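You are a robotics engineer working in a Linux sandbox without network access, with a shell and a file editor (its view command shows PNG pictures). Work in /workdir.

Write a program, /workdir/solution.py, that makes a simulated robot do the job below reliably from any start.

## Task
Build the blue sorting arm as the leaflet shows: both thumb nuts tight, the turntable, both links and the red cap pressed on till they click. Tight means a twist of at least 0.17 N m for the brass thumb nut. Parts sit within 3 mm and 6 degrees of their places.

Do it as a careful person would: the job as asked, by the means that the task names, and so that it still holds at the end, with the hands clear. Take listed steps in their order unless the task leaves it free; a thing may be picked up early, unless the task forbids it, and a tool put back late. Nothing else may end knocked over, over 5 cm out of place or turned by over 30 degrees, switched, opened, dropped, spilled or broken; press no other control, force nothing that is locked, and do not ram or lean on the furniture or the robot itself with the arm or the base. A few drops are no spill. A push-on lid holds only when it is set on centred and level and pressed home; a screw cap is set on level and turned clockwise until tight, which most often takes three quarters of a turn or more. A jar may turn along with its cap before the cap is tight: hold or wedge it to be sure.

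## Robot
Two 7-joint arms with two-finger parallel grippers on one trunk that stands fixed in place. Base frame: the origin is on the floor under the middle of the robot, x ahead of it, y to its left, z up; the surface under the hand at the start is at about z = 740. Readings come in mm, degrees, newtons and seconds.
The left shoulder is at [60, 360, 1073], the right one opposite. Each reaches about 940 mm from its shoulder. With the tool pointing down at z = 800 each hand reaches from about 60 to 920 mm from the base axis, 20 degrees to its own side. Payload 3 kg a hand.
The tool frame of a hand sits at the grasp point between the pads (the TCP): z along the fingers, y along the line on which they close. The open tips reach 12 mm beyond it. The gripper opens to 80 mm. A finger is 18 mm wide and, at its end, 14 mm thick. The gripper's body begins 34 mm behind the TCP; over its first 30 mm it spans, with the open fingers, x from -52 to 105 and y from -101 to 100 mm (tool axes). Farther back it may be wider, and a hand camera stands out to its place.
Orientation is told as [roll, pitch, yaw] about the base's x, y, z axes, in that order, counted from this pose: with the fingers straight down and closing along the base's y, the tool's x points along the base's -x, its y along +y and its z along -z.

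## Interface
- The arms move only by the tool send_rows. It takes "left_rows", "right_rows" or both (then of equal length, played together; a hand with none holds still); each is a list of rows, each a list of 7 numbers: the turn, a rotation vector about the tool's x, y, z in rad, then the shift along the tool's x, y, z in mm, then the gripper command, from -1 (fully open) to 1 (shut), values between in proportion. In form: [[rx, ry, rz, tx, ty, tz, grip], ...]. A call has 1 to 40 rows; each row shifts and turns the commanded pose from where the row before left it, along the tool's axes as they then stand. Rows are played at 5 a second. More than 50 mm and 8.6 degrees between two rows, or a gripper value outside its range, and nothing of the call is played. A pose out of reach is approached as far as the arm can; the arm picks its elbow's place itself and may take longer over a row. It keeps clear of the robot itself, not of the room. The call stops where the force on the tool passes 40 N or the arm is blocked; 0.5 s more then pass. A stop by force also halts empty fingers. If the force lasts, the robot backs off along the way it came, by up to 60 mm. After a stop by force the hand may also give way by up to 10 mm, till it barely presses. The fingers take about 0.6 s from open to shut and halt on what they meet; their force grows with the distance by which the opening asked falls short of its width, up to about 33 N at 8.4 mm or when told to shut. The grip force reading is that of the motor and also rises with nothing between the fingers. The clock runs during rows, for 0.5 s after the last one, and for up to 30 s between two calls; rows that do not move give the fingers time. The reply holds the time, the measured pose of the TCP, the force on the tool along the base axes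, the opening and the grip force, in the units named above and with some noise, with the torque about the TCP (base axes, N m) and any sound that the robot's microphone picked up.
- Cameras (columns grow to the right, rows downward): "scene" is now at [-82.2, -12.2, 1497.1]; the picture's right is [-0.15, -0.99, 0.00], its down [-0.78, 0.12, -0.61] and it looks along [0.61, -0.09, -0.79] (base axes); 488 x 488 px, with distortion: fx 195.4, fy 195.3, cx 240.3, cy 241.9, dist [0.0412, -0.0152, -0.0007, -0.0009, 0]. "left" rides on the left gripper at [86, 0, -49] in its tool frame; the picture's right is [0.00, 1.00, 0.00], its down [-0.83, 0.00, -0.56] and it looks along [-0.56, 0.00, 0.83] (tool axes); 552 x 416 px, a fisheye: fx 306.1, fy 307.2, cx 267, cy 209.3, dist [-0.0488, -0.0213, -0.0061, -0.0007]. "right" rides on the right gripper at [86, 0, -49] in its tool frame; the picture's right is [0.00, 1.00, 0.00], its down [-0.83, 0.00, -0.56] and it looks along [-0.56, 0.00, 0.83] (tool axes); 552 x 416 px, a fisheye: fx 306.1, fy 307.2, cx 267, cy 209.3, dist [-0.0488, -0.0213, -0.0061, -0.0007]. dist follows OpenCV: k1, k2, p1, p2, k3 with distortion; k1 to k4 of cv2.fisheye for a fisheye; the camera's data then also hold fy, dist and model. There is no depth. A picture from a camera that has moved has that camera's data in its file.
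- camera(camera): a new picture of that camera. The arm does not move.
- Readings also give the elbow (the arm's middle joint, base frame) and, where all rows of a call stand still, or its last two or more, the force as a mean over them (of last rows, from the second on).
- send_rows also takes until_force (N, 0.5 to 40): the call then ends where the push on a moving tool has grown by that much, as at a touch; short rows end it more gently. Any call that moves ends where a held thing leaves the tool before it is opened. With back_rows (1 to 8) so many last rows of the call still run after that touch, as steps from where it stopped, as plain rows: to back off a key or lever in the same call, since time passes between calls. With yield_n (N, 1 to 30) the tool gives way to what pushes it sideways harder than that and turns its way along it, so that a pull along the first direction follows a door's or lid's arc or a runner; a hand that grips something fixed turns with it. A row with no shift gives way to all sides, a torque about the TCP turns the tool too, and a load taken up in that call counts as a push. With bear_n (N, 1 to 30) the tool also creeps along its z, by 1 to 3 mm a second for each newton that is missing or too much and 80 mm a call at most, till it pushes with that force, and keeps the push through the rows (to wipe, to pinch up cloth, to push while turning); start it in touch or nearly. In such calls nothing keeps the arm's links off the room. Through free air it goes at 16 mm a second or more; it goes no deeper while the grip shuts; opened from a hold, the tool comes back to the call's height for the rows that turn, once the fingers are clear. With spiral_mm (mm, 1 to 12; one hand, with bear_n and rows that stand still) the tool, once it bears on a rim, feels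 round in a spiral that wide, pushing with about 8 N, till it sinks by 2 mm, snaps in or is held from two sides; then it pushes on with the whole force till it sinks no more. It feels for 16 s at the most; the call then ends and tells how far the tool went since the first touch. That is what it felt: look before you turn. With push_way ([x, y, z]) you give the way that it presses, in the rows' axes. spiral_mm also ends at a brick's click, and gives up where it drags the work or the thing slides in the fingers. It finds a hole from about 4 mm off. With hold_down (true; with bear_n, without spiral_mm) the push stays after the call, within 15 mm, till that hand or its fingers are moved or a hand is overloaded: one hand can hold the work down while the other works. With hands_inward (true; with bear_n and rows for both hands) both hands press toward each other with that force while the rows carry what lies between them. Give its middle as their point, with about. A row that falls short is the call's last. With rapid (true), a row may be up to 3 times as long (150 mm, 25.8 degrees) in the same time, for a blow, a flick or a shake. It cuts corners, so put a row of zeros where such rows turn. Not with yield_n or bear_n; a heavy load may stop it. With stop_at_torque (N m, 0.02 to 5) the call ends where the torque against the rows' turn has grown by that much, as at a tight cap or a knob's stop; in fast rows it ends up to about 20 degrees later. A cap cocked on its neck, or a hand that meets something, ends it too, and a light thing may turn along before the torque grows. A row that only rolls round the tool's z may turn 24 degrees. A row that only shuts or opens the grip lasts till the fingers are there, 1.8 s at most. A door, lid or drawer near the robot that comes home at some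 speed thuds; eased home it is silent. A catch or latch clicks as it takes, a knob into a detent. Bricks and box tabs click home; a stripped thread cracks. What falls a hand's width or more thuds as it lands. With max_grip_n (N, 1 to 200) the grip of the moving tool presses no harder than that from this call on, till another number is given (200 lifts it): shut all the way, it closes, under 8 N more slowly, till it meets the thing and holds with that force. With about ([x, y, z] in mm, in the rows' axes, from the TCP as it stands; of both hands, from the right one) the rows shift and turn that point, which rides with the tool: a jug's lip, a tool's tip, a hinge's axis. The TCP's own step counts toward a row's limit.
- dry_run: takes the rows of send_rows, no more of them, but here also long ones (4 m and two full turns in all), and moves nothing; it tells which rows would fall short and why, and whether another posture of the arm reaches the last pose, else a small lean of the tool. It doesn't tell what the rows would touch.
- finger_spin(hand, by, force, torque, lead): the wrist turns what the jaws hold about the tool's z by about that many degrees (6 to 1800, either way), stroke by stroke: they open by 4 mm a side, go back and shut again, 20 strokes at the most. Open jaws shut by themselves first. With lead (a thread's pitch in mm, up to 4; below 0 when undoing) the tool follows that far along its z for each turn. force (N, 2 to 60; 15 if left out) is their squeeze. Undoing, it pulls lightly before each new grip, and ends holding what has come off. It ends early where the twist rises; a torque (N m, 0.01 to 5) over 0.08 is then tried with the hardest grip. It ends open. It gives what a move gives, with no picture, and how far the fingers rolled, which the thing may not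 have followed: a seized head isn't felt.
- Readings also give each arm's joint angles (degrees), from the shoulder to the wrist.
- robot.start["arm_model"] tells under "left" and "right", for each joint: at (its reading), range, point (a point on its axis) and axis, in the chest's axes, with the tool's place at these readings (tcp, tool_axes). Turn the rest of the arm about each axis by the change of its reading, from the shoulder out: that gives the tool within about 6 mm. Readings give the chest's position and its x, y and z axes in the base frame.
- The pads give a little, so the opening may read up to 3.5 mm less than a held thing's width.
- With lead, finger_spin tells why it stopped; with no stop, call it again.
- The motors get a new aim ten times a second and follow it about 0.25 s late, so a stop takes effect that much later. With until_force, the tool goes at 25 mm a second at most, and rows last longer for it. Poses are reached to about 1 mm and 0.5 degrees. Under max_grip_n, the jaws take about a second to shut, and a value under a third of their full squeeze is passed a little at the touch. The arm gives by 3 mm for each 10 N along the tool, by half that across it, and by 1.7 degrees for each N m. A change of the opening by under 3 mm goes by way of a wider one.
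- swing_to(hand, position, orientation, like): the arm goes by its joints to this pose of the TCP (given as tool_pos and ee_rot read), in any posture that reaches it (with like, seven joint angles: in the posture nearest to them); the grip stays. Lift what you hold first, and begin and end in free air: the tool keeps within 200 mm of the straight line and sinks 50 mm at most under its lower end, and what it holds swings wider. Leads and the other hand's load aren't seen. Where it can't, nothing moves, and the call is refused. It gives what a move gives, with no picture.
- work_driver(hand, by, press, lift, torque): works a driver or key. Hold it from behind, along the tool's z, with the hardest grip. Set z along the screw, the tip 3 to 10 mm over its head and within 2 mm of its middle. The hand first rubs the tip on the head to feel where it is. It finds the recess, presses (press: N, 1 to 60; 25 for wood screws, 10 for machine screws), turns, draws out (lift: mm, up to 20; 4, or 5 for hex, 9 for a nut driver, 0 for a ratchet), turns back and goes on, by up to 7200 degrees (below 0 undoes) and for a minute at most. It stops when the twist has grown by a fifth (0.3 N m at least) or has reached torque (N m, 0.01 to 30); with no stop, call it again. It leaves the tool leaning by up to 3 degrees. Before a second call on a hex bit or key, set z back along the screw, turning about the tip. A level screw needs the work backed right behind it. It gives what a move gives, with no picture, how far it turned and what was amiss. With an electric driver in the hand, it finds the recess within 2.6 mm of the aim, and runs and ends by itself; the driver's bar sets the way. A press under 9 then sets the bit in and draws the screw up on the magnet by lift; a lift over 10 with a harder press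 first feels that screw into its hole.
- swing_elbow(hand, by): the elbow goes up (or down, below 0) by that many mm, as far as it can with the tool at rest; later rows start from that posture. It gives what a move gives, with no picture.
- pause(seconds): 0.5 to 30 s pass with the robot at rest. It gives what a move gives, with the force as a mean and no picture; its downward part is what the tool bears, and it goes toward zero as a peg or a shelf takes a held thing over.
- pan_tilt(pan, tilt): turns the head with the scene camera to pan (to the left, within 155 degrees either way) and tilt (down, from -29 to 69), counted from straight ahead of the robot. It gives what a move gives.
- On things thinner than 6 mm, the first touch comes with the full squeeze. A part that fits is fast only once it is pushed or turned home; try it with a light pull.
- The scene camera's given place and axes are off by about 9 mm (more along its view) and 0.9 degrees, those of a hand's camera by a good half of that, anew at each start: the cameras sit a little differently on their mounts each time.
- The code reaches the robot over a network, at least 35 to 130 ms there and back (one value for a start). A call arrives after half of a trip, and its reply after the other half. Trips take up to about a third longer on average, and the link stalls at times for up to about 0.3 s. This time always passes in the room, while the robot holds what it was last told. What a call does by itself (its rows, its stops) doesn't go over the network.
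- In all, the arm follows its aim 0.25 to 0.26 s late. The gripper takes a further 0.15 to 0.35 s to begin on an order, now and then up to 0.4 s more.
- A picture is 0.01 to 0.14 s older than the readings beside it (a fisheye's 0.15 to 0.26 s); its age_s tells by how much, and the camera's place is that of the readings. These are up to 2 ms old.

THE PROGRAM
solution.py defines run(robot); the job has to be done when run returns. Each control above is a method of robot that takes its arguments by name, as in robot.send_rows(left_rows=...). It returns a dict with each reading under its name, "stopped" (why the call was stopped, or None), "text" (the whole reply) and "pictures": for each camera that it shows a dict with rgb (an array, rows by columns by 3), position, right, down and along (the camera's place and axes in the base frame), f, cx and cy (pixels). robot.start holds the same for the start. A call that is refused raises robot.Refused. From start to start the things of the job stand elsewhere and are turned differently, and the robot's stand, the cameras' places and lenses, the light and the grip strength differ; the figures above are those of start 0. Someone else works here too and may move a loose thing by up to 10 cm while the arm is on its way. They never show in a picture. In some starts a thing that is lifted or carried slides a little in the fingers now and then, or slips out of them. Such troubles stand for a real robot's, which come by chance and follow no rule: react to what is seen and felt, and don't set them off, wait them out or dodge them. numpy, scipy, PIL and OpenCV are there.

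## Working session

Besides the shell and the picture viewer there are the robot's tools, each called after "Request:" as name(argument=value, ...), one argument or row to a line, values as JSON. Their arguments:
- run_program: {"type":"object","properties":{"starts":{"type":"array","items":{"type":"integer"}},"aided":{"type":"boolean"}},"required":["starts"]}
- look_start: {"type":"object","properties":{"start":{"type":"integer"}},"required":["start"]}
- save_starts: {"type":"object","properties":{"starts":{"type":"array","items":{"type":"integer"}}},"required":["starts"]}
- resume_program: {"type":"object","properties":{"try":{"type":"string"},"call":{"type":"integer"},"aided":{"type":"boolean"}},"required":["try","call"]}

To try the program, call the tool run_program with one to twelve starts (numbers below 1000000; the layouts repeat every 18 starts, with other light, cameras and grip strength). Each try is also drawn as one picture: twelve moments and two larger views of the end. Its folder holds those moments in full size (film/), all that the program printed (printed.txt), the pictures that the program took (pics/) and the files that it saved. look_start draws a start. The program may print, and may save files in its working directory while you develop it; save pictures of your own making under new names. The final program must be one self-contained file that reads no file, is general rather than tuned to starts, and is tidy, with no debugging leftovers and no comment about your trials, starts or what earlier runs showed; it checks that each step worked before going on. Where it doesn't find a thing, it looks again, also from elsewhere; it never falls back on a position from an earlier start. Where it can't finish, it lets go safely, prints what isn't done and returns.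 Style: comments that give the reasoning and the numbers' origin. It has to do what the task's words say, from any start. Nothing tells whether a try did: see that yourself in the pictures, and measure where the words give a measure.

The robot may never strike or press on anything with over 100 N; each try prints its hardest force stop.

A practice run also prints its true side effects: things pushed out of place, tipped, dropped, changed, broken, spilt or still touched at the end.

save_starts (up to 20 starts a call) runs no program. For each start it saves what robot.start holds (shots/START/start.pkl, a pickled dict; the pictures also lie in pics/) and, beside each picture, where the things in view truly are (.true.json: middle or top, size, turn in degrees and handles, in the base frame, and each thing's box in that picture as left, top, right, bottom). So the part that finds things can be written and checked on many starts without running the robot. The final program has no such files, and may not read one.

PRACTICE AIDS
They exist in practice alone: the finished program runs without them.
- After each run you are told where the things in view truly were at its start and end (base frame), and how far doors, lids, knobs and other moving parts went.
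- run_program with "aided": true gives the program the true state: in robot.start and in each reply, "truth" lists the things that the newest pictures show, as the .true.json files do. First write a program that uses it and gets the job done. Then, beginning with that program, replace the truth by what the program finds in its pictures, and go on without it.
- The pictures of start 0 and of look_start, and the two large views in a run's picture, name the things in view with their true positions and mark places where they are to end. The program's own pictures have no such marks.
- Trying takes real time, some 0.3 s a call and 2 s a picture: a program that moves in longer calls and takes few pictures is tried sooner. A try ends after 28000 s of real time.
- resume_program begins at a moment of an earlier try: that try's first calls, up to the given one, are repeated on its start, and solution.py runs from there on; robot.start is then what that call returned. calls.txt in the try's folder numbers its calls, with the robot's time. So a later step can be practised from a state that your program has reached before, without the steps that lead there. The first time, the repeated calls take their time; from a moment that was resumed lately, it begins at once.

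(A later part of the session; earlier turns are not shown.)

View /workdir/v/a.png

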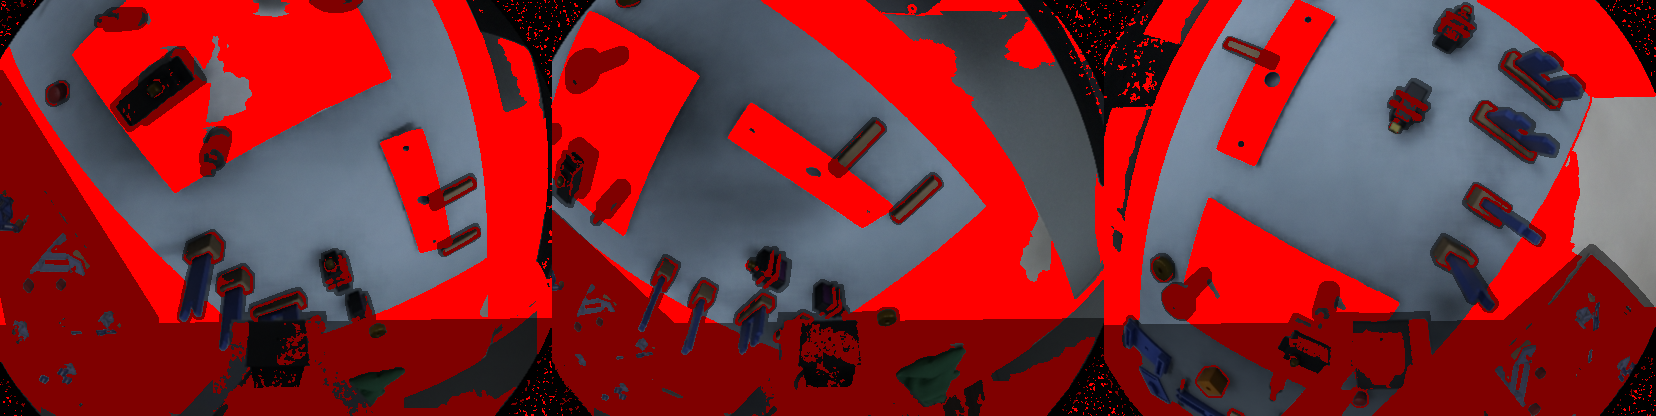

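```bash
cd /workdir; wc -l src/*.py; cat build.sh; cat src/20_kit.py
```

```text
   276 src/10_geometry.py
   270 src/20_kit.py
   256 src/30_arm.py
   189 src/40_room.py
   235 src/50_camera.py
   204 src/55_find.py
   316 src/60_eyes.py
   131 src/70_grips.py
   140 src/75_plan.py
    72 src/77_push.py
   317 src/80_job.py
  2406 total
#!/bin/sh
# ./build.sh [extra dev files]  -> solution.py (and dev/sol.py for offline use)
cd /workdir
python3 - "$@" <<'P'
import glob,sys
body='\n\n\n'.join(open(f).read().strip('\n') for f in sorted(glob.glob('src/*.py')))+'\n'
open('dev/sol.py','w').write(body)
open('solution.py','w').write(body+''.join('\n\n'+open(f).read() for f in sys.argv[1:]))
P
python3 -m py_compile solution.py
# --------------------------------------------------------------------------------------------
# The kit.  Sizes were measured in close pictures of the parts.  Each part is drawn as it stands
# in the finished arm, with its origin underneath: x runs from the rest post to the large servo,
# y along the two studs.
# --------------------------------------------------------------------------------------------

TABLE = 740.0   # from the task
MAT = 9.0       # thickness of the board on which the kit is laid out
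BOTH = (1, -1)

BASE = Shape([box((-130, 60), 150, (0, 8), 'white'),
              box(around(10, 48.7), 28.6, (8, 21), 'white', holes=[box(around(10, 41), 21.4, (8, 21))]),
              *[rod(13.8, 8, 44, 'white', (0, 56 * k)) for k in BOTH],
              *[rod(6, 44, 60, 'steel', (0, 56 * k)) for k in BOTH],
              rod(11.8, 8, 55, 'white', (-110, 0)),
              rod(27, 55, 65.5, 'white', (-110, 0), holes=[rod(21, 59, 65.5, None, (-110, 0))])], 3.0)


def slotted_rack(x, y, size, slot):
    return box(around(x, size[0]), around(y, size[1]), (0, size[2]), 'wood',
               holes=[box(around(x, slot[0]), around(y, slot[1]), (0, size[2]))])


# The board and its racks, about the place where the base stands on it.
BOARD = Shape([box((-200, 130), 680, (-MAT, 0), 'board')], 10.0)
RACKS = Shape([*[slotted_rack(60, y, (59.5, 16.3, 11.6), (50.7, 7.7)) for y in (300, 245)],
               *[slotted_rack(75, y, (29.2, 17.2, 19.7), (20.8, 8.6)) for y in (185, 135)],
               *[box(around(-155, 50), around(235 + 35 * k, 7.7), (0, 8), 'wood') for k in BOTH],
               box(around(-20, 21.5), around(-235, 36), (0, 8), 'wood'),
               *[box(around(90, 21.5), around(-235 + 38 * k, 8), (0, 65), 'wood',
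                     holes=[box(around(90, 8), around(-235 + 38 * k, 8), (58, 65))]) for k in BOTH]], 3.0)

# What stands round the board, with some margin: a wall on the right, a cloth and a binder on the left.
SURROUNDS = [box((-1500, 600), (-900, -635), (-800, 1500)), box((-35, 225), (525, 785), (-MAT, 50)),
             box((275, 600), (710, 850), (-MAT, 330))]

# The leaflet, about the middle of its foot; it leans back by 30 degrees.
LEAFLET = Shape([box((0, 3), 424, (0, 340), 'white')], 10.0)
LEAFLET_LEAN = spin(Y, 30)
BEHIND_LEAFLET = box((0, 300), 424, (0, 340))   # counts as solid, or a hand would seem free to reach through


class Kind:
    """A kind of part.

    spins: into how many equal steps its symmetry about z divides a turn (12 stands for round).
    flips: whether it is the same upside down.
    holds: where the pads can take it: (point, closing axis, width, cost).
    """

    def __init__(self, name, colour, solids, holds, spins=1, flips=False, step=2.0):
        self.name, self.colour, self.holds = name, colour, holds
        self.shape, self.round = Shape(solids, step), spins == 12
        overs = [SAME, spin(Y, 180, self.shape.middle)] if flips else [SAME]
        self.alike = np.array([over @ spin(Z, 360 * k / spins) for over in overs for k in range(spins)])

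    def centre(self):
        """Centre of gravity; steel weighs about six times as much as the plastics."""
        mass = [ConvexHull(s.corners).volume * (6 if s.colour == 'steel' else 1) for s in self.shape.bodies]
        return np.average([s.corners.mean(0) for s in self.shape.bodies], axis=0, weights=mass)

    def rests(self):
        """The poses in which the part lies still on the plane z = 0, the upright one first."""
        found = []
        planes = ConvexHull(self.shape.corners).equations
        for down in planes[np.argsort(planes[:, 2]), :3]:
            if self.round:
                down = np.array([math.hypot(*down[:2]), 0, down[2]])
            if any(angle(self.alike[:, :3, :3] @ down, -pose[2, :3]).min() < 12 for pose in found):
                continue
            pose = self.grounded(align(down, -Z))
            if self.footing(pose) > 0.1 * apply(pose, self.centre)[2]:
                found.append(pose)
        return found

    def lies(self):
        """The poses in which it may be found, and their lean: at rest, or propped on an edge, at any yaw."""
        most = min(54, 900 / self.shape.radius)   # the board's edge props a small part more steeply
        leans = [(0, 0), *itertools.product(np.linspace(0, most, round(most / 18) + 1)[1:], range(0, 360, 60))]
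        poses = [self.grounded(spin(spin(Z, toward)[:3, 0], lean) @ rest)
                 for rest in self.rests for lean, toward in leans]
        yaws = np.array([spin(Z, yaw) for yaw in range(0, 360, 10)])
        return ((yaws[:, None] @ np.array(poses)).reshape(-1, 4, 4),
                np.tile([lean for lean, _ in leans], len(yaws) * len(self.rests)))

    def marrow(self):
        """Points inside the solids that have the part's main colour."""
        points = np.random.default_rng(0).uniform(self.shape.low, self.shape.high, (4000, 3))
        return points[Shape([s for s in self.shape.bodies if s.colour == self.colour]).inside(points)][:24]

    def grounded(self, pose):
        """The pose moved so that the centre of gravity is over the origin and the part touches z = 0."""
        centre = apply(pose, self.centre)
        return shift(-centre[0], -centre[1], -apply(pose, self.shape.corners)[:, 2].min()) @ pose

    def footing(self, pose):
        """How far the centre of gravity lies within the footprint of a grounded pose."""
        corners = apply(pose, self.shape.corners)
        feet = corners[corners[:, 2] < 0.5, :2]
        return -ConvexHull(np.vstack([feet + d for d in 0.01 * np.eye(3, 2)])).equations[:, 2].max()

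    def steepness(self, pose):
        """By how many degrees the part's axis is off upright."""
        return angle(self.alike[:, :3, 2] @ pose[:3, :3].T, Z).min()

    def rolled(self, pose):
        """A round part's pose, turned about its axis so that its y is level, as in its rests."""
        return pose @ spin(Z, bearing(-pose[2, :3])) if self.round else pose

    def levelled(self, pose):
        """The pose tipped about the centre of gravity to the nearest rest."""
        pose = self.rolled(pose)
        downs = np.array([pose[:3, :3] @ same[:3, :3] @ -rest[2, :3] for rest in self.rests for same in self.alike])
        return align(downs[downs[:, 2].argmin()], -Z, apply(pose, self.centre)) @ pose

    def nearest(self, pose, to):
        """Of the poses that put the part just where pose does, the one most like another."""
        options = pose @ self.alike
        best = options[np.argmax((options[:, :3, :3] * to[:3, :3]).sum((1, 2)))]
        if self.round:
            turn = best[:3, :3].T @ to[:3, :3]
            best = best @ spin(Z, math.degrees(math.atan2(turn[1, 0] - turn[0, 1], turn[0, 0] + turn[1, 1])))
        return best


SERVO = Kind('large servo', 'black',
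             [box((-10, 30), 20, (0, 36), 'black'), box((-17, 37), 20, (27, 29.5), 'black'),
              rod(11, 36, 41, 'black'), box(6, 6, (41, 47.5), 'brass'),
              *[box((-8, 28), (10 * k, 10.3 * k), (2, 12), 'red', paint=True) for k in BOTH]],
             [((10, 0, 28), Y, 20, 0), ((10, 0, 18), Y, 20, 0.5), ((10, 0, 14), X, 40, 1),
              ((10, 0, 28.2), X, 54, 1), ((19, 0, 18), Z, 36, 2)])

PLATE = Kind('clamp plate', 'white',
             [box(36, 136, (0, 5), 'white', holes=[rod(14, 0, 5), *[rod(6.7, 0, 5, None, (0, 56 * k)) for k in BOTH]])],
             [((0, 0, 2.5), X, 36, 0), ((0, 20.5, 2.5), X, 36, 0.5), ((0, 40, 2.5), X, 36, 1.5),
              ((0, 60, 2.5), X, 36, 3), ((8, 25, 2.5), Z, 5, 3)], spins=2, flips=True, step=3.0)

NUT = Kind('thumb nut', 'brass',
           [rod(d, *zs, 'brass', holes=[rod(6.3, *zs)]) for d, zs in ((14.5, (0, 4.6)), (24.5, (4.6, 14.2)))],
           [((0, 0, 9.4), Y, 24.5, 0), ((0, 0, 7), Z, 14.2, 3)], spins=12)

TURNTABLE = Kind('turntable', 'blue',
                 [box(55.7, 84, (0, 6), 'blue', holes=[box(6.5, 6.5, (0, 6))]),
                  *[box(55.7, around(32 * k, 12.5), (6, 20), 'blue', holes=[box(49, around(32 * k, 5.8), (6, 20))])
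                    for k in BOTH]],
                 [((0, 0, 3), X, 56, 0), ((0, 32, 10), X, 56, 3), ((0, 32, 15), Y, 12.8, 3),
                  ((18, 0, 3), Z, 6, 4)], spins=2, step=3.0)

SIDE = Kind('side plate', 'blue',
            [box(48, 5, (0, 17.6), 'blue'), *[box((7 * k, 24 * k), 5, (17.6, 47), 'blue') for k in BOTH],
             *[box((7 * k, 17.8 * k), 5, (47, 57.5), 'blue') for k in BOTH]],
            [((0, 0, 38), X, 48, 0), ((0, 0, 28), X, 48, 0.3), ((15.5, 0, 40), Y, 5, 1.5),
             ((0, 0, 9), X, 48, 2), ((12.5, 0, 28.7), Z, 57.5, 3)], spins=2)

SMALL = Kind('small servo', 'black',
             [box(12.8, (-15.7, 11.2), (0, 28.5), 'black'),
              *[box((6.4 * k, 11.3 * k), (2.9 * j, 5.4 * j), (0, 28.5), 'white') for k in BOTH for j in BOTH],
              rod(11.5, 11.2, 15.3, 'black', (0, 22), 'y'), box(5.7, (15.3, 20.7), around(22, 5.7), 'brass')],
             [((0, -11.5, 20), X, 13, 0), ((0, -11.5, 12), X, 13, 0.5), ((0, 2.5, 22), Y, 36.8, 1.5),
              ((0, 0, 14), X, 23, 2), ((0, -3, 14.3), Z, 28.8, 2)])

BRIDGE = Kind('bridge', 'blue',
              [box(48, 79, (0, 5), 'blue', holes=[box(37, around(32 * k, 6), (0, 5)) for k in BOTH]),
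               box(10, 30, (5, 17), 'blue')],
              [((0, 0, 12), X, 10, 0), ((0, 0, 12), Y, 30, 0.5), ((0, 0, 2.5), X, 48, 1.5),
               ((0, 30, 2.5), X, 48, 2.5), ((15, 0, 2.5), Z, 5, 4)], spins=2, step=3.0)

# The link is pressed on at its hole, so a grip costs the more the farther it is from there.
LINK_HOLE = np.array([0, 0, 9.0])
LINK = Kind('link', 'blue',
            [box(18, 6, (0, 71), 'blue', holes=[prism(LINK_HOLE[::2] + [(-3.4, -3.4), (3.4, -3.4), (3.4, 3.4), (-3.4, 3.4)], -3, 3, 'y')]),
             *[prism([(2.7 * k, 71), (9 * k, 71), (9 * k, 84), (5.7 * k, 84)], -3, 3, 'y', 'blue') for k in BOTH]],
            [*[((0, 0, z), Y, 6, z / 20 - 2) for z in (46, 52, 60)],
             *[((0, 0, z), X, 18, z / 12) for z in (12, 24, 36, 48, 60, 74)]], spins=2)

MAGNET = Kind('electromagnet', 'steel', [rod(20, 0, 20, 'steel'), rod(5, 20, 62.5, 'steel')],
              [((0, 0, 34), Y, 5, 0), ((0, 0, 44), Y, 5, 0.5), ((0, 0, 13), Y, 20, 0)],
              spins=12)

HEAD = Kind('wooden head', 'orange', [box(26, 26, (0, 30), 'orange', holes=[rod(6.2, 0, 30)])],
            [((0, 0, 20), Y, 26, 0), ((0, 0, 14), Y, 26, 0.2), ((4, 0, 15), Z, 30, 3)], spins=4, flips=True)

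FOREARM = Kind('forearm', 'blue',
               [box(30, 28, (0, 4.5), 'blue', holes=[rod(6.5, 0, 4.5)]), box((60, 70), 20, (24.5, 32), 'blue'),
                *[prism([(15, 0), (117, 46), (117, 59), (15, 10)], 10 * k, 14 * k, 'y', 'blue') for k in BOTH],
                rod(4.5, -62, 62, 'steel', (109.7, 52), 'y')],
               [((65, 0, 28.5), Y, 28, 0), ((80, 0, 36), Y, 28, 0.5), ((48, 0, 20.5), Y, 28, 1),
                ((22, 0, 8), Y, 28, 3), ((0, 0, 2.2), Y, 28, 4)], step=3.0)

# The gloss on the cap's top makes edges like those of the hole in its underside, so that is told by its shade.
CAP = Kind('red cap', 'red', [rod(15.7, 0, 12.7, 'red')], [((0, 0, 7), Y, 16, 0), ((0, 0, 6.5), Z, 13.4, 3)], spins=12)


class Thing:
    """A shape at a pose; the pose is None while it is not known."""

    def __init__(self, shape, pose=None):
        self.shape, self.pose = shape, pose

    @property
    def middle(self):
        return apply(self.pose, self.shape.middle)

    @property
    def bottom(self):
        return apply(self.pose, self.shape.corners)[:, 2].min()

    @property
    def marks(self):
        """A few points spread over its edges."""
        return apply(self.pose, thin(self.shape.edges[:, :3], self.shape.radius / 3))


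class Part(Thing):
    """One part and how it is fitted.

    place: its pose on the base; rack: its pose on the board as the kit is laid out, if it has one.
    way, lead: the direction in which it goes home, and for how far it is guided on that way.
    mates: the parts that decide where it goes, since they have some play on the base.
    thread: how much of the way it has to be screwed.
    """

    def __init__(self, kind, place, lead, mates=(), rack=None, way=-Z, clicks=False, side=0, thread=0):
        super().__init__(kind.shape)
        self.kind, self.place, self.lead, self.mates = kind, place, lead, mates
        self.rack, self.way, self.clicks, self.thread = rack, way, clicks, thread
        self.name = ('', 'left ', 'right ')[side] + kind.name
        self.fitted = False     # it sits in its place
        self.fast = False       # it has clicked, and must not be pulled at again
        self.balked = False     # it would not go in
        self.doubted = None     # where it was measured, if a last look before the grip did not agree
        self.last_seen = None   # where to look first when its pose is not known
        self.missing = False    # it has been sought in vain

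    @property
    def leeway(self):
        """By what factor its miss may seem too large: pictures err by a millimetre, a click tells more,
        and a nut that seems high has not clamped the plate."""
        return 2.2 if self.fast else 1 if self.thread else 1.3

    def lose(self, place=None):
        self.last_seen = self.middle if place is None else place
        self.pose, self.fitted, self.missing = None, False, False


def leaflet_steps():
    """The parts in the leaflet's order.  Heights add up from the sizes above."""
    def facing(k):
        return spin(Z, 0 if k > 0 else 180)

    servo = Part(SERVO, shift(0, 0, 8), 13)
    plate = Part(PLATE, shift(0, 0, 44), 17, rack=shift(-155, 235, 8))
    nuts = [Part(NUT, shift(0, 56 * k, 49), 12, side=k, thread=6) for k in BOTH]
    turntable = Part(TURNTABLE, shift(0, 0, 50), 6, [servo], clicks=True)
    sides = [Part(SIDE, shift(0, 32 * k, 56), 14, [turntable], shift(60, y, 0), side=k)
             for k, y in ((-1, 245), (1, 300))]
    smalls = [Part(SMALL, shift(0, 32 * k, 74) @ facing(k), 40, [side], shift(-20, y, 0) @ facing(k), side=k)
              for k, y, side in zip((-1, 1), (215, 290), sides)]
    bridge = Part(BRIDGE, shift(0, 0, 103), 11, sides)
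    links = [Part(LINK, shift(0, 50.3 * k, 87), 6, [small], shift(75, y, 0), -k * Y, True, k)
             for k, y, small in zip((-1, 1), (135, 185), smalls)]
    magnet = Part(MAGNET, shift(-110, 0, 59.5), 7)
    head = Part(HEAD, shift(-110, 0, 79), 43, [magnet])
    forearm = Part(FOREARM, shift(-110, 0, 109), 13, [magnet], shift(-20, -235, 8))
    cap = Part(CAP, shift(-110, 0, 115), 7.5, [magnet], clicks=True)
    return [servo, plate, *nuts, turntable, *sides, *smalls, bridge, *links, magnet, head, forearm, cap]
```

```bash
cd /workdir; cat src/50_camera.py src/55_find.py
```

```text
# --------------------------------------------------------------------------------------------
# The hand cameras
# --------------------------------------------------------------------------------------------

# Range of hues and least saturation.  The board is a blue of under 0.3, the racks an orange of under 0.55.
HUES = {'blue': (214, 255, 0.33), 'brass': (37, 65, 0.42), 'orange': (16, 39, 0.6), 'red': (-20, 14, 0.42)}


class Camera:
    """A fisheye on a gripper.  Its given place is some mm off, so the mount gets calibrated."""

    def __init__(self, picture, tool):
        axes = Rotation.from_matrix(np.array([picture[k] for k in ('right', 'down', 'along')]).T).as_matrix()
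        self.given = self.mount = inv(tool) @ frame(axes, picture['position'])
        self.focal = np.array([picture['f'], picture['fy']])
        self.centre = np.array([picture['cx'], picture['cy']])
        self.lens = np.r_[np.array(picture['dist'])[::-1], 1]
        self.size = np.array(picture['rgb'].shape[1::-1])
        self.field = 0.97 * self.focal[0]   # the picture is black beyond one focal length from its centre

    def project(self, local):
        off = np.hypot(local[..., 0], local[..., 1]) + 1e-9
        theta = np.arctan2(off, local[..., 2])
        scale = np.where(theta < 1.3, theta * np.polyval(self.lens, theta ** 2), 3.0) / off
        return self.centre + self.focal * scale[..., None] * local[..., :2]

    def rays(self, pixels):
        flat = (pixels - self.centre) / self.focal
        theta = bent = norm(flat)
        for _ in range(8):
            theta = np.minimum(bent / np.polyval(self.lens, theta ** 2), 1.3)
        return np.concatenate([unit(flat) * np.sin(theta)[..., None], np.cos(theta)[..., None]], -1)

    def covers(self, pixels, margin=4):
        return (((pixels > margin) & (pixels < self.size - 1 - margin)).all(-1)
                & (norm(pixels - self.centre) < self.field - margin))


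@functools.lru_cache(maxsize=64)
def hand_shape(opening, own):
    """The gripper as something that blocks the view; its own camera sees only fingers and palm."""
    middles, halves = (part[:4 if own else 6] for part in hand_boxes(opening, opening))
    middles, halves = np.vstack([middles, middles[:3] * (1, -1, 1)]), np.vstack([halves, halves[:3]])
    return Shape([box(*zip(middle - half, middle + half)) for middle, half in zip(middles, halves)])


def hidden(points, eye, things):
    """Which points the things hide from the eye."""
    hid = np.zeros(len(points), bool)
    sights = unit(points - eye)
    for thing in things:
        middle = thing.middle - eye
        passing = ~hid & (middle @ middle - np.maximum(sights @ middle, 0) ** 2 < thing.shape.radius ** 2)
        if passing.any() and thing.shape is not BOARD:
            back = inv(thing.pose)
            hid[passing] = thing.shape.hides(apply(back, points[passing]), apply(back, eye))
    return hid


class View:
    """A picture, with the camera and the tool pose that took it and the hands that may be in it."""

    def __init__(self, rgb, camera, tool, hands):
        self.camera, self.tool, self.hands = camera, tool, hands
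        # Exposure differs from picture to picture: bring the brighter parts of the table to one level.
        image = cv2.GaussianBlur(rgb.astype(np.float32), (0, 0), 0.6)
        self.image = image * np.float32(160 / np.percentile(image[:290:3, 60:-60:3].mean(2), 75))

    @property
    def pose(self):
        return self.tool @ self.camera.mount

    @property
    def eye(self):
        return self.pose[:3, 3]

    def project(self, points):
        return self.camera.project(apply(inv(self.pose), points))

    def rays(self, pixels):
        return self.camera.rays(pixels) @ self.pose[:3, :3].T

    def at_height(self, pixels, z):
        rays = self.rays(pixels)
        return self.eye + rays * ((z - self.eye[2]) / np.minimum(rays[..., 2:], -0.05))

    def sees(self, points, things=()):
        return self.camera.covers(self.project(points)) & ~hidden(points, self.eye, [*self.hands, *things])

    def trace(self, thing, others):
        """The thing's visible edges: points, their pixels, the normals there, and their lengths in pixels."""
        lines = thing.shape.lines(apply(inv(thing.pose), self.eye))
        points = apply(thing.pose, lines[:, :3])
        seen = self.sees(points, [thing, *others])
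        points = points[seen]
        pixels = self.project(points)
        along = self.project(points + lines[seen, 3:] @ thing.pose[:3, :3].T * 0.1) - pixels
        return points, pixels, unit(along[:, ::-1] * (-1, 1)), norm(along) * 10 * thing.shape.step

    def match(self, pixels, normals, reach):
        """How far along each normal the picture has its likeliest edge, and how clear that is (0 to 1).

        Grain makes slopes of 2 or 3 grey levels a pixel; from 10 on, an edge counts in full.
        """
        steps = np.arange(-reach - 1, reach + 1.01, 0.5)
        along = normals[:, None, ::-1] * (-1, 1)
        across = pixels[:, None] + normals[:, None] * steps[:, None]
        profile = sum(cv2.remap(self.image, (across + along * side).astype(np.float32), None, cv2.INTER_CUBIC)
                      for side in (-1.2, 0, 1.2)) / 3
        slope = norm(profile[:, 2:] - profile[:, :-2])
        before, here, after, steps = slope[:, :-2], slope[:, 1:-1], slope[:, 2:], steps[2:-2]
        peaks = (here >= after) & (here > before) & (here > 2)
        best = np.argmax(peaks * np.sqrt(here) * np.exp(-0.5 * (steps / (0.6 * reach)) ** 2), 1)
        a, b, c, found = (v[np.arange(len(best)), best] for v in (before, here, after, peaks))
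        return (steps[best] + 0.25 * found * (a - c) / np.minimum(a - 2 * b + c, -1e-6),
                found * np.clip((b - 2) / 8, 0, 1))

    def tensor(self):
        """Products of the picture's slopes (xx, xy, yy), summed over the colours."""
        dx, dy = (cv2.Sobel(self.image, -1, *order) / 8 for order in ((1, 0), (0, 1)))
        return np.dstack([(dx * dx).sum(2), (dx * dy).sum(2), (dy * dy).sum(2)])

    def edge_maps(self):
        """How clear an edge each pixel has, for each of eight directions of its normal."""
        xx, xy, yy = cv2.split(self.tensor)
        clear = np.clip((np.sqrt(xx + yy) - 3) / 8, 0, 1)
        twice = np.arctan2(2 * xy, xx - yy)
        return [clear * np.clip(2 * np.cos(twice - k * math.pi / 4) - 0.8, 0, 1) for k in range(8)]

    @functools.lru_cache(maxsize=32)
    def tint(self, colour):
        """Which pixels have a part's colour.  Steel mirrors its surroundings, so it is told by its corners."""
        hue, saturation, value = cv2.split(cv2.cvtColor(self.image, cv2.COLOR_RGB2HSV))
        if colour in HUES:
            first, last, least = HUES[colour]
            return ((hue - first) % 360 < last - first) & (saturation > least) & (value > 20)
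        if colour == 'steel':
            xx, xy, yy = cv2.split(cv2.GaussianBlur(self.tensor, (0, 0), 3))
            return ((xx + yy) / 2 - np.hypot((xx - yy) / 2, xy) > 12) & (saturation < 0.4)
        # Black and white are judged against what is round them, since the arms cast deep shadows.
        patch = np.ones((round(70 * self.camera.focal[0] / max(self.eye[2] - TABLE, 120)),) * 2)
        if colour == 'black':
            ground = cv2.morphologyEx(cv2.medianBlur(value, 5), cv2.MORPH_CLOSE, patch)
            return (value < 0.68 * ground) & (value < 125) & (ground > 100) & (saturation < 0.45)
        red = cv2.medianBlur(np.ascontiguousarray(self.image[..., 0]), 5)
        return (red > 1.1 * cv2.morphologyEx(red, cv2.MORPH_OPEN, patch)) & (saturation < 0.2)

    def covered(self, things):
        """The pixels that show these things, with a small margin.  Parts may lie on the base's plate."""
        mask = np.zeros(self.image.shape[:2], np.uint8)
        for thing in [*things, *self.hands]:
            for body in thing.shape.bodies[thing.shape in (BASE, BOARD):]:
                pixels = self.project(apply(thing.pose, body.outline))
                pixels = pixels[norm(pixels - self.camera.centre) < 1.3 * self.camera.field]
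                if len(pixels) > 2:
                    cv2.fillConvexPoly(mask, cv2.convexHull(pixels.round().astype(np.int32)), 1)
        return cv2.dilate(mask, np.ones((5, 5))) > 0


def agreement(thing, views, others, slack=1.0):
    """The share of the thing's visible edges that the pictures show, and their length in pixels."""
    shown = length = 1e-6
    for view in views:
        _, pixels, normals, lengths = view.trace(thing, others)
        if len(pixels):
            miss, clear = view.match(pixels, normals, 3)
            shown += lengths @ (clear * np.exp(-0.5 * (miss / slack) ** 2))
            length += lengths.sum()
    return shown / length, length


def fit(things, views, others, spread, reaches=(6, 4, 3, 2, 2), axes=SAME, offset=(0, 0, 0), cameras=()):
    """Move the things, as one body, till their edges lie on those in the pictures.

    spread: how far they may be from their present pose (three shifts, three turns, in the given axes).
    reaches: how many pixels to search in each round, beginning at the given offset.
    The mounts of the given cameras are fitted too.
    """
    for thing in things:
        thing.pose = shift(offset) @ thing.pose
    home = frame(axes[:3, :3], things[0].middle)
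    # The task gives the error of a hand camera's mount as about 5 mm and 0.5 degrees.
    spread = np.r_[spread, [4, 4, 4, 0.6, 0.6, 0.6] * len(cameras)].reshape(-1, 6)
    stiffness = (spread * np.repeat([1, math.pi / 180], 3)).ravel() ** -2.0
    moved = np.concatenate([offset @ axes[:3, :3], np.zeros(3), *[untwist(inv(c.given) @ c.mount) for c in cameras]])
    for reach in reaches:
        rates, misses, weights = [np.zeros((0, len(moved)))], [[]], [[]]
        for view, thing in itertools.product(views, things):
            points, pixels, normals, lengths = view.trace(thing, [t for t in things + others if t is not thing])
            if not len(points):
                continue
            miss, clear = view.match(pixels, normals, reach)
            slope = ((view.project(points[:, None] + 0.1 * np.eye(3)) - pixels[:, None]) @ normals[..., None])[..., 0] * 10
            rate = np.zeros((len(points), len(moved)))
            for i, (pose, sign) in enumerate([(home, 1)] + [(view.pose, -(c is view.camera)) for c in cameras]):
                pull = sign * slope @ pose[:3, :3]
                rate[:, 6 * i:6 * i + 6] = np.c_[pull, np.cross(apply(inv(pose), points), pull)]
            rates.append(rate)
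            misses.append(miss)
            weights.append(clear * np.minimum(lengths, 8) / 8)   # neighbouring pixels err alike
        rates, misses, weights = (np.concatenate(v) for v in (rates, misses, weights))
        step = np.zeros(len(moved))
        for width in (0.6, 0.4, 0.3, 0.25, 0.25):
            trust = weights / (1 + ((rates @ step - misses) / (width * reach)) ** 2) ** 2 / (0.3 * reach) ** 2
            step = np.linalg.solve(rates.T * trust @ rates + np.diag(stiffness),
                                   rates.T @ (trust * misses) - stiffness * moved)
        moved += step
        motion = home @ twist(step[:6]) @ inv(home)
        home = frame(home[:3, :3], apply(motion, home[:3, 3]))
        for thing in things:
            thing.pose = motion @ thing.pose
        for camera, change in zip(cameras, step[6:].reshape(-1, 6)):
            camera.mount = camera.mount @ twist(change)


def merit(share, length):
    """Shown edges count for a pose and missing ones against it, so that of two poses with one
    outline the one wins that also explains the holes and steps."""
    return (share - 0.45) * length


def refine(thing, views, others, spread, axes=SAME, hop=3.5):
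    """Fit a thing from its present pose and from a few beside it, since a fit can catch on the
    wrong one of two parallel edges.  Returns the share of its edges that the pictures show."""
    start, best = thing.pose, None
    hops = [k * hop * axes[:3, i] for i in range(3) if spread[i] > hop / 2 for k in BOTH]
    for offset in [np.zeros(3)] + hops:
        thing.pose = start
        fit([thing], views, others, spread, axes=axes, offset=offset)
        found = agreement(thing, views, others)
        if best is None or merit(*found) > merit(*best[0]) + 0.02 * found[1]:
            best = found, thing.pose
    thing.pose = best[1]
    return best[0][0]
# --------------------------------------------------------------------------------------------
# Finding a part whose place is not known
# --------------------------------------------------------------------------------------------

FREE = (12, 12, 12, 15, 15, 15)   # spread for the fit of a part that may lie anyhow


def plan_view(layer, views, known, middle, reach, height):
    """A level grid of 4 mm cells round a point, and for each cell the mean of what layer(view) shows there."""
    steps = np.arange(-reach, reach, 4.0)
    grid = np.dstack([*np.meshgrid(middle[0] + steps, middle[1] + steps), np.full((len(steps),) * 2, height)])
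    hits, looks = np.zeros((2, *grid.shape[:2]), np.float32)
    for view in views:
        pixels = view.project(grid).astype(np.float32)
        free = ~view.covered(known)
        weight = view.camera.covers(pixels) * (300 / norm(grid - view.eye)) ** 2
        hits += weight * cv2.remap(np.float32(free * layer(view)), pixels, None, cv2.INTER_LINEAR)
        looks += weight * (cv2.remap(np.float32(free), pixels, None, cv2.INTER_LINEAR) + 0.3)
    return grid, hits / (looks + 0.02)


def peaks(heat, spacing, count, least):
    """Cells (row, column) with the highest values, down to a fifth of the best."""
    least = max(least, 0.2 * heat.max())
    for _ in range(count):
        row, column = np.unravel_index(np.argmax(heat), heat.shape)
        if heat[row, column] >= least:
            yield row, column
            cv2.circle(heat, (int(column), int(row)), round(spacing), 0, -1)


def patches(kind, views, known, board, middle, reach, floor):
    """The places within reach of a point where the views show the part's colour, the strongest first."""
    grid, shares = plan_view(lambda view: view.tint(kind.colour), views, known, middle, reach, floor + 9)
    # The table ends some 40 mm before the board.  The dark floor beyond makes a band along that
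    # edge, far longer than a black part.
    if kind.colour == 'black':
        shares = cv2.morphologyEx(shares, cv2.MORPH_TOPHAT, np.ones((25, 1)))
    local = apply(inv(board), grid) - BOARD.middle
    shares[(abs(local[..., 0] - 20) > 240) | (abs(local[..., 1]) > 520)] *= 0.15
    size = min(kind.shape.radius, 45) / 4
    return [grid[cell] for cell in peaks(cv2.GaussianBlur(shares, (0, 0), 0.4 * size), size, 7, 0.04)]


def seek_base(views):
    """The base's pose, or None.  All round its plate the picture steps down in red, to the bluish board."""
    grid, red = plan_view(lambda view: view.image[..., 0], views, [], (600, 0), 560, TABLE + MAT + 8)
    level = cv2.GaussianBlur(np.log(red + 10), (0, 0), 1)
    slopes = np.dstack(np.gradient(level)[::-1]) * (cv2.erode(red, np.ones((7, 7))) > 30)[..., None]
    plate = BASE.bodies[0].corners
    length, width = np.ptp(plate, axis=0)[:2]
    yaws = range(0, 180, 4)
    scores = np.zeros((len(yaws), *red.shape), np.float32)
    for (i, yaw), side in itertools.product(enumerate(yaws), range(4)):
        out, along = spin(Z, yaw + 90 * side)[:2, :2].T
        depth, span = (width, length) if side % 2 else (length, width)
        steps = np.pad(np.clip(-slopes @ out / 0.025, -1, 1), 40)
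        for column, row in np.round((out * depth / 2 + along * span * np.linspace(-0.45, 0.45, 10)[:, None]) / 4).astype(int):
            scores[i] += steps[40 + row:, 40 + column:][:len(red), :len(red)] / 40
    found = [(0.65, None)]
    for row, column in peaks(scores.max(0), 8, 4, 0.3):
        for over in (0, 180):
            turn = spin(Z, yaws[scores[:, row, column].argmax()] + over)
            base = Thing(BASE, shift(*grid[row, column, :2], TABLE + MAT) @ turn @ shift(-plate.mean(0) * (1, 1, 0)))
            fit([base], views, [], (20, 20, 10, 1, 1, 10), (14, 10, 8, 6, 4, 3, 2, 2))
            found.append((agreement(base, views, [], 1.5)[0], base.pose))
    pose = max(found, key=lambda f: f[0])[1]
    return None if pose is None else shift(*pose[:2, 3], TABLE + MAT) @ spin(Z, bearing(pose[:3, 0]))


def seek_leaflet(views, board):
    """The leaflet's pose: its foot is the first long edge behind the board.  Unseen, it is taken to be right there."""
    feet = np.array([[board @ shift(x, 0, -MAT) @ spin(Z, yaw) for yaw in np.arange(-15, 15.1, 0.75)]
                     for x in np.arange(BOARD.high[0] + 16, 300, 2)])
    points = moved(feet, np.linspace(-150, 150, 40)[:, None] * Y)
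    hits, looks = np.zeros((2, *feet.shape[:2]))
    for view in views:
        pixels = view.project(points.reshape(len(points), -1, 3)).astype(np.float32)
        seen = view.camera.covers(pixels) * cv2.remap(np.float32(~view.covered([])), pixels, None, cv2.INTER_NEAREST)
        clear = seen * cv2.remap(np.max(view.edge_maps(), 0), pixels, None, cv2.INTER_LINEAR)
        hits, looks = (total + v.reshape(points.shape[:3]).sum(2) for total, v in ((hits, clear), (looks, seen)))
    scores = hits / (looks + 10)
    row = np.argmax(scores.max(1) > max(0.75 * scores.max(), 0.3))
    foot = feet[row, scores[row].argmax() if row else 20]
    trials = [Thing(LEAFLET, foot @ shift(0, y, 0) @ LEAFLET_LEAN) for y in range(-60, 61, 3)]
    return shift(-2 * foot[:3, 0]) @ max(trials, key=lambda trial: agreement(trial, views, [], 2.0)[0]).pose


def guesses(kind, view, known, place, floor, count=6):
    """Poses near a place that suit one picture best: all the part's lies, slid over maps of its edges."""
    shape = kind.shape
    poses, leans = kind.lies
    poses = poses.copy()
    heights = floor + moved(poses, kind.centre[None])[:, 0, 2]
    poses[:, :3, 3] += np.c_[np.tile(place[:2], (len(poses), 1)), np.full(len(poses), floor)]
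    ways, lines, counts = shape.aspects
    toward = (view.eye - moved(poses, shape.middle[None])) @ poses[:, :3, :3]
    aspect = np.argmax(toward[:, 0] @ ways.T, 1)
    pixels = view.project(moved(poses, lines[aspect, :, :3]))
    along = view.project(moved(poses, lines[aspect, :, :3] + 0.1 * lines[aspect, :, 3:])) - pixels
    layers = np.round(np.arctan2(along[..., 0], -along[..., 1]) * 8 / math.pi).astype(int) % 8
    pixels = np.concatenate([pixels, view.project(moved(poses, kind.marrow))], 1)
    layers = np.c_[layers, np.full((len(poses), len(kind.marrow)), 8)]

    # Yaws are 10 degrees apart, so an edge may be off by a twelfth of the radius: the maps are spread by that.
    stride = max(2, round(shape.radius / 12 * view.camera.focal[0] / norm(place - view.eye)))
    maps = [cv2.blur(cv2.dilate(m, np.ones((stride + 1 | 1,) * 2)), (stride | 1,) * 2) for m in view.edge_maps()]
    maps = np.array(maps + [view.tint(kind.colour) | (kind.colour == 'steel')], np.float32)
    maps[:, view.covered(known) | ~view.camera.covers(np.dstack(np.mgrid[:maps.shape[1], :maps.shape[2]][::-1]))] = 0.3
    slides = stride * np.array(list(itertools.product(range(-7, 8), repeat=2)))
    maps = np.pad(maps, ((0, 0), *[(14 * stride,) * 2] * 2), constant_values=0.3)
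    pixels = np.clip(pixels.round().astype(int), -7 * stride, view.camera.size - 1 + 7 * stride) + 14 * stride
    index = (layers * maps.shape[1] + pixels[..., 1]) * maps.shape[2] + pixels[..., 0]
    weights = np.r_[np.full(64, 1 / 64), np.full(len(kind.marrow), 0.5 / len(kind.marrow))]
    scores = np.array([maps.ravel()[index + row * maps.shape[2] + column] @ weights for column, row in slides])
    merit = (scores.max(0) - 0.75) * (counts[aspect] / counts.mean()) ** 0.5 - leans / 1000

    found = []
    for i in np.argsort(-merit)[:300]:
        centre = apply(poses[i], kind.centre)
        pose = shift(view.at_height(view.project(centre) + slides[scores[:, i].argmax()], heights[i]) - centre) @ poses[i]
        if all(np.greater(apart(kind.nearest(pose, other), other, kind.centre), (8, 22)).any() for other in found):
            found.append(pose)
            if len(found) == count:
                break
    return found


def colour_share(kind, pose, views, known):
    """The share of a part's visible pixels that have its colour."""
    points, hits, count = apply(pose, kind.marrow), 0, 1e-6
    for view in views:
        columns, rows = view.project(points[view.sees(points, known)]).round().astype(int).T
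        hits, count = hits + view.tint(kind.colour)[rows, columns].sum(), count + len(rows)
    return hits / count


def plausible(kind, pose, views, known):
    """Whether a part at that pose would have its colour in the pictures and something to lie on."""
    points = apply(pose, kind.shape.cloud)
    bottom = points[:, 2].min()
    borne = bottom < TABLE + 25 or cKDTree(points).query(
        np.vstack([apply(t.pose, t.shape.cloud) for t in known]), distance_upper_bound=8)[0].min() < 8
    return borne and bottom > TABLE - 4 and (kind.colour == 'steel' or colour_share(kind, pose, views, known) > 0.4)


def slid(part, gripped, tool, views, known):
    """The pose that suits the views best for a part that may have slid in the fingers, after a score for it.

    It can only have turned between the pads and sunk along them; the less, the likelier.
    """
    def score(trial, share):
        return share - np.dot(apart(trial.pose, gripped, part.kind.centre), (1 / 250, 1 / 600))

    closing, spread, found = tool[:3, 1], (6, 0.5, 6, 2, 12, 2), []
    for turn, sunk in itertools.product((0, -13, 13, -26, 26, -42, 42), (0, 6, 12, 18, 25)):
        trial = Thing(part.shape, shift(sunk * (closing * closing[2] - Z)) @ spin(closing, turn, tool[:3, 3]) @ gripped)
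        fit([trial], views, known, spread, (9, 6, 4, 3, 2), tool)
        found.append((score(trial, agreement(trial, views, known)[0]), trial))
    found = [(score(trial, refine(trial, views, known, spread, tool, 5)), trial)
             for _, trial in sorted(found, key=lambda f: -f[0])[:3]]
    best, trial = max(found, key=lambda f: f[0])
    return best, trial.pose


def hole_votes(pose, views, known):
    """For each view that faces an end of the cap: positive if it speaks for the hole being where the pose has it.

    The hole has an eighth less red than the ring round it, or still less; the top has as much.
    """
    ring, votes = YAWS[:, :3, 0], []
    for view, (sign, height) in itertools.product(views, ((1, 0), (-1, CAP.shape.high[2]))):
        points = moved(pose, np.array([radius * ring + height * Z for radius in (1.3, 5)]))
        if angle(-sign * pose[:3, 2], view.eye - points[0, 0]) < 68 and view.sees(points[1], known).all():
            middle, rim = cv2.remap(view.image, view.project(points).astype(np.float32), None, cv2.INTER_LINEAR)[..., 0].mean(1)
            votes.append(sign * np.clip(1 - middle / rim - 0.06, -0.1, 0.1))
    return votes


def nearest_views(views, place, count):
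    return sorted((v for v in views if v.sees(place[None])[0]), key=lambda v: norm(v.eye - place))[:count]


def search(kind, views, known, place, floor, hints):
    """The pose near a place that suits the views best, as (merit, share of shown edges, pose).

    hints: poses to try besides those in which the part would lie on the floor.
    """
    views = nearest_views(views, place, 3)
    hints = [pose for pose in hints if norm(apply(pose, kind.shape.middle) - place) < kind.shape.radius + 40]
    found = []
    for view in views[:2]:
        reach = np.clip(kind.shape.radius / 5 * view.camera.focal[0] / norm(view.eye - place), 4, 12)
        for pose in guesses(kind, view, known, place, floor) + (hints if view is views[0] else []):
            trial = Thing(kind.shape, pose)
            fit([trial], views, known, FREE, np.geomspace(reach, 2, 7).round())
            found.append((merit(*agreement(trial, views, known)), trial))
    best = (-math.inf, 0, None)
    for _, trial in sorted(found, key=lambda f: -f[0])[:3]:
        refine(trial, views, known, FREE, trial.pose)
        share, length = agreement(trial, views, known)
        if merit(share, length) > best[0] and plausible(kind, trial.pose, views, known):
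            best = merit(share, length), share, trial.pose
    return best
```

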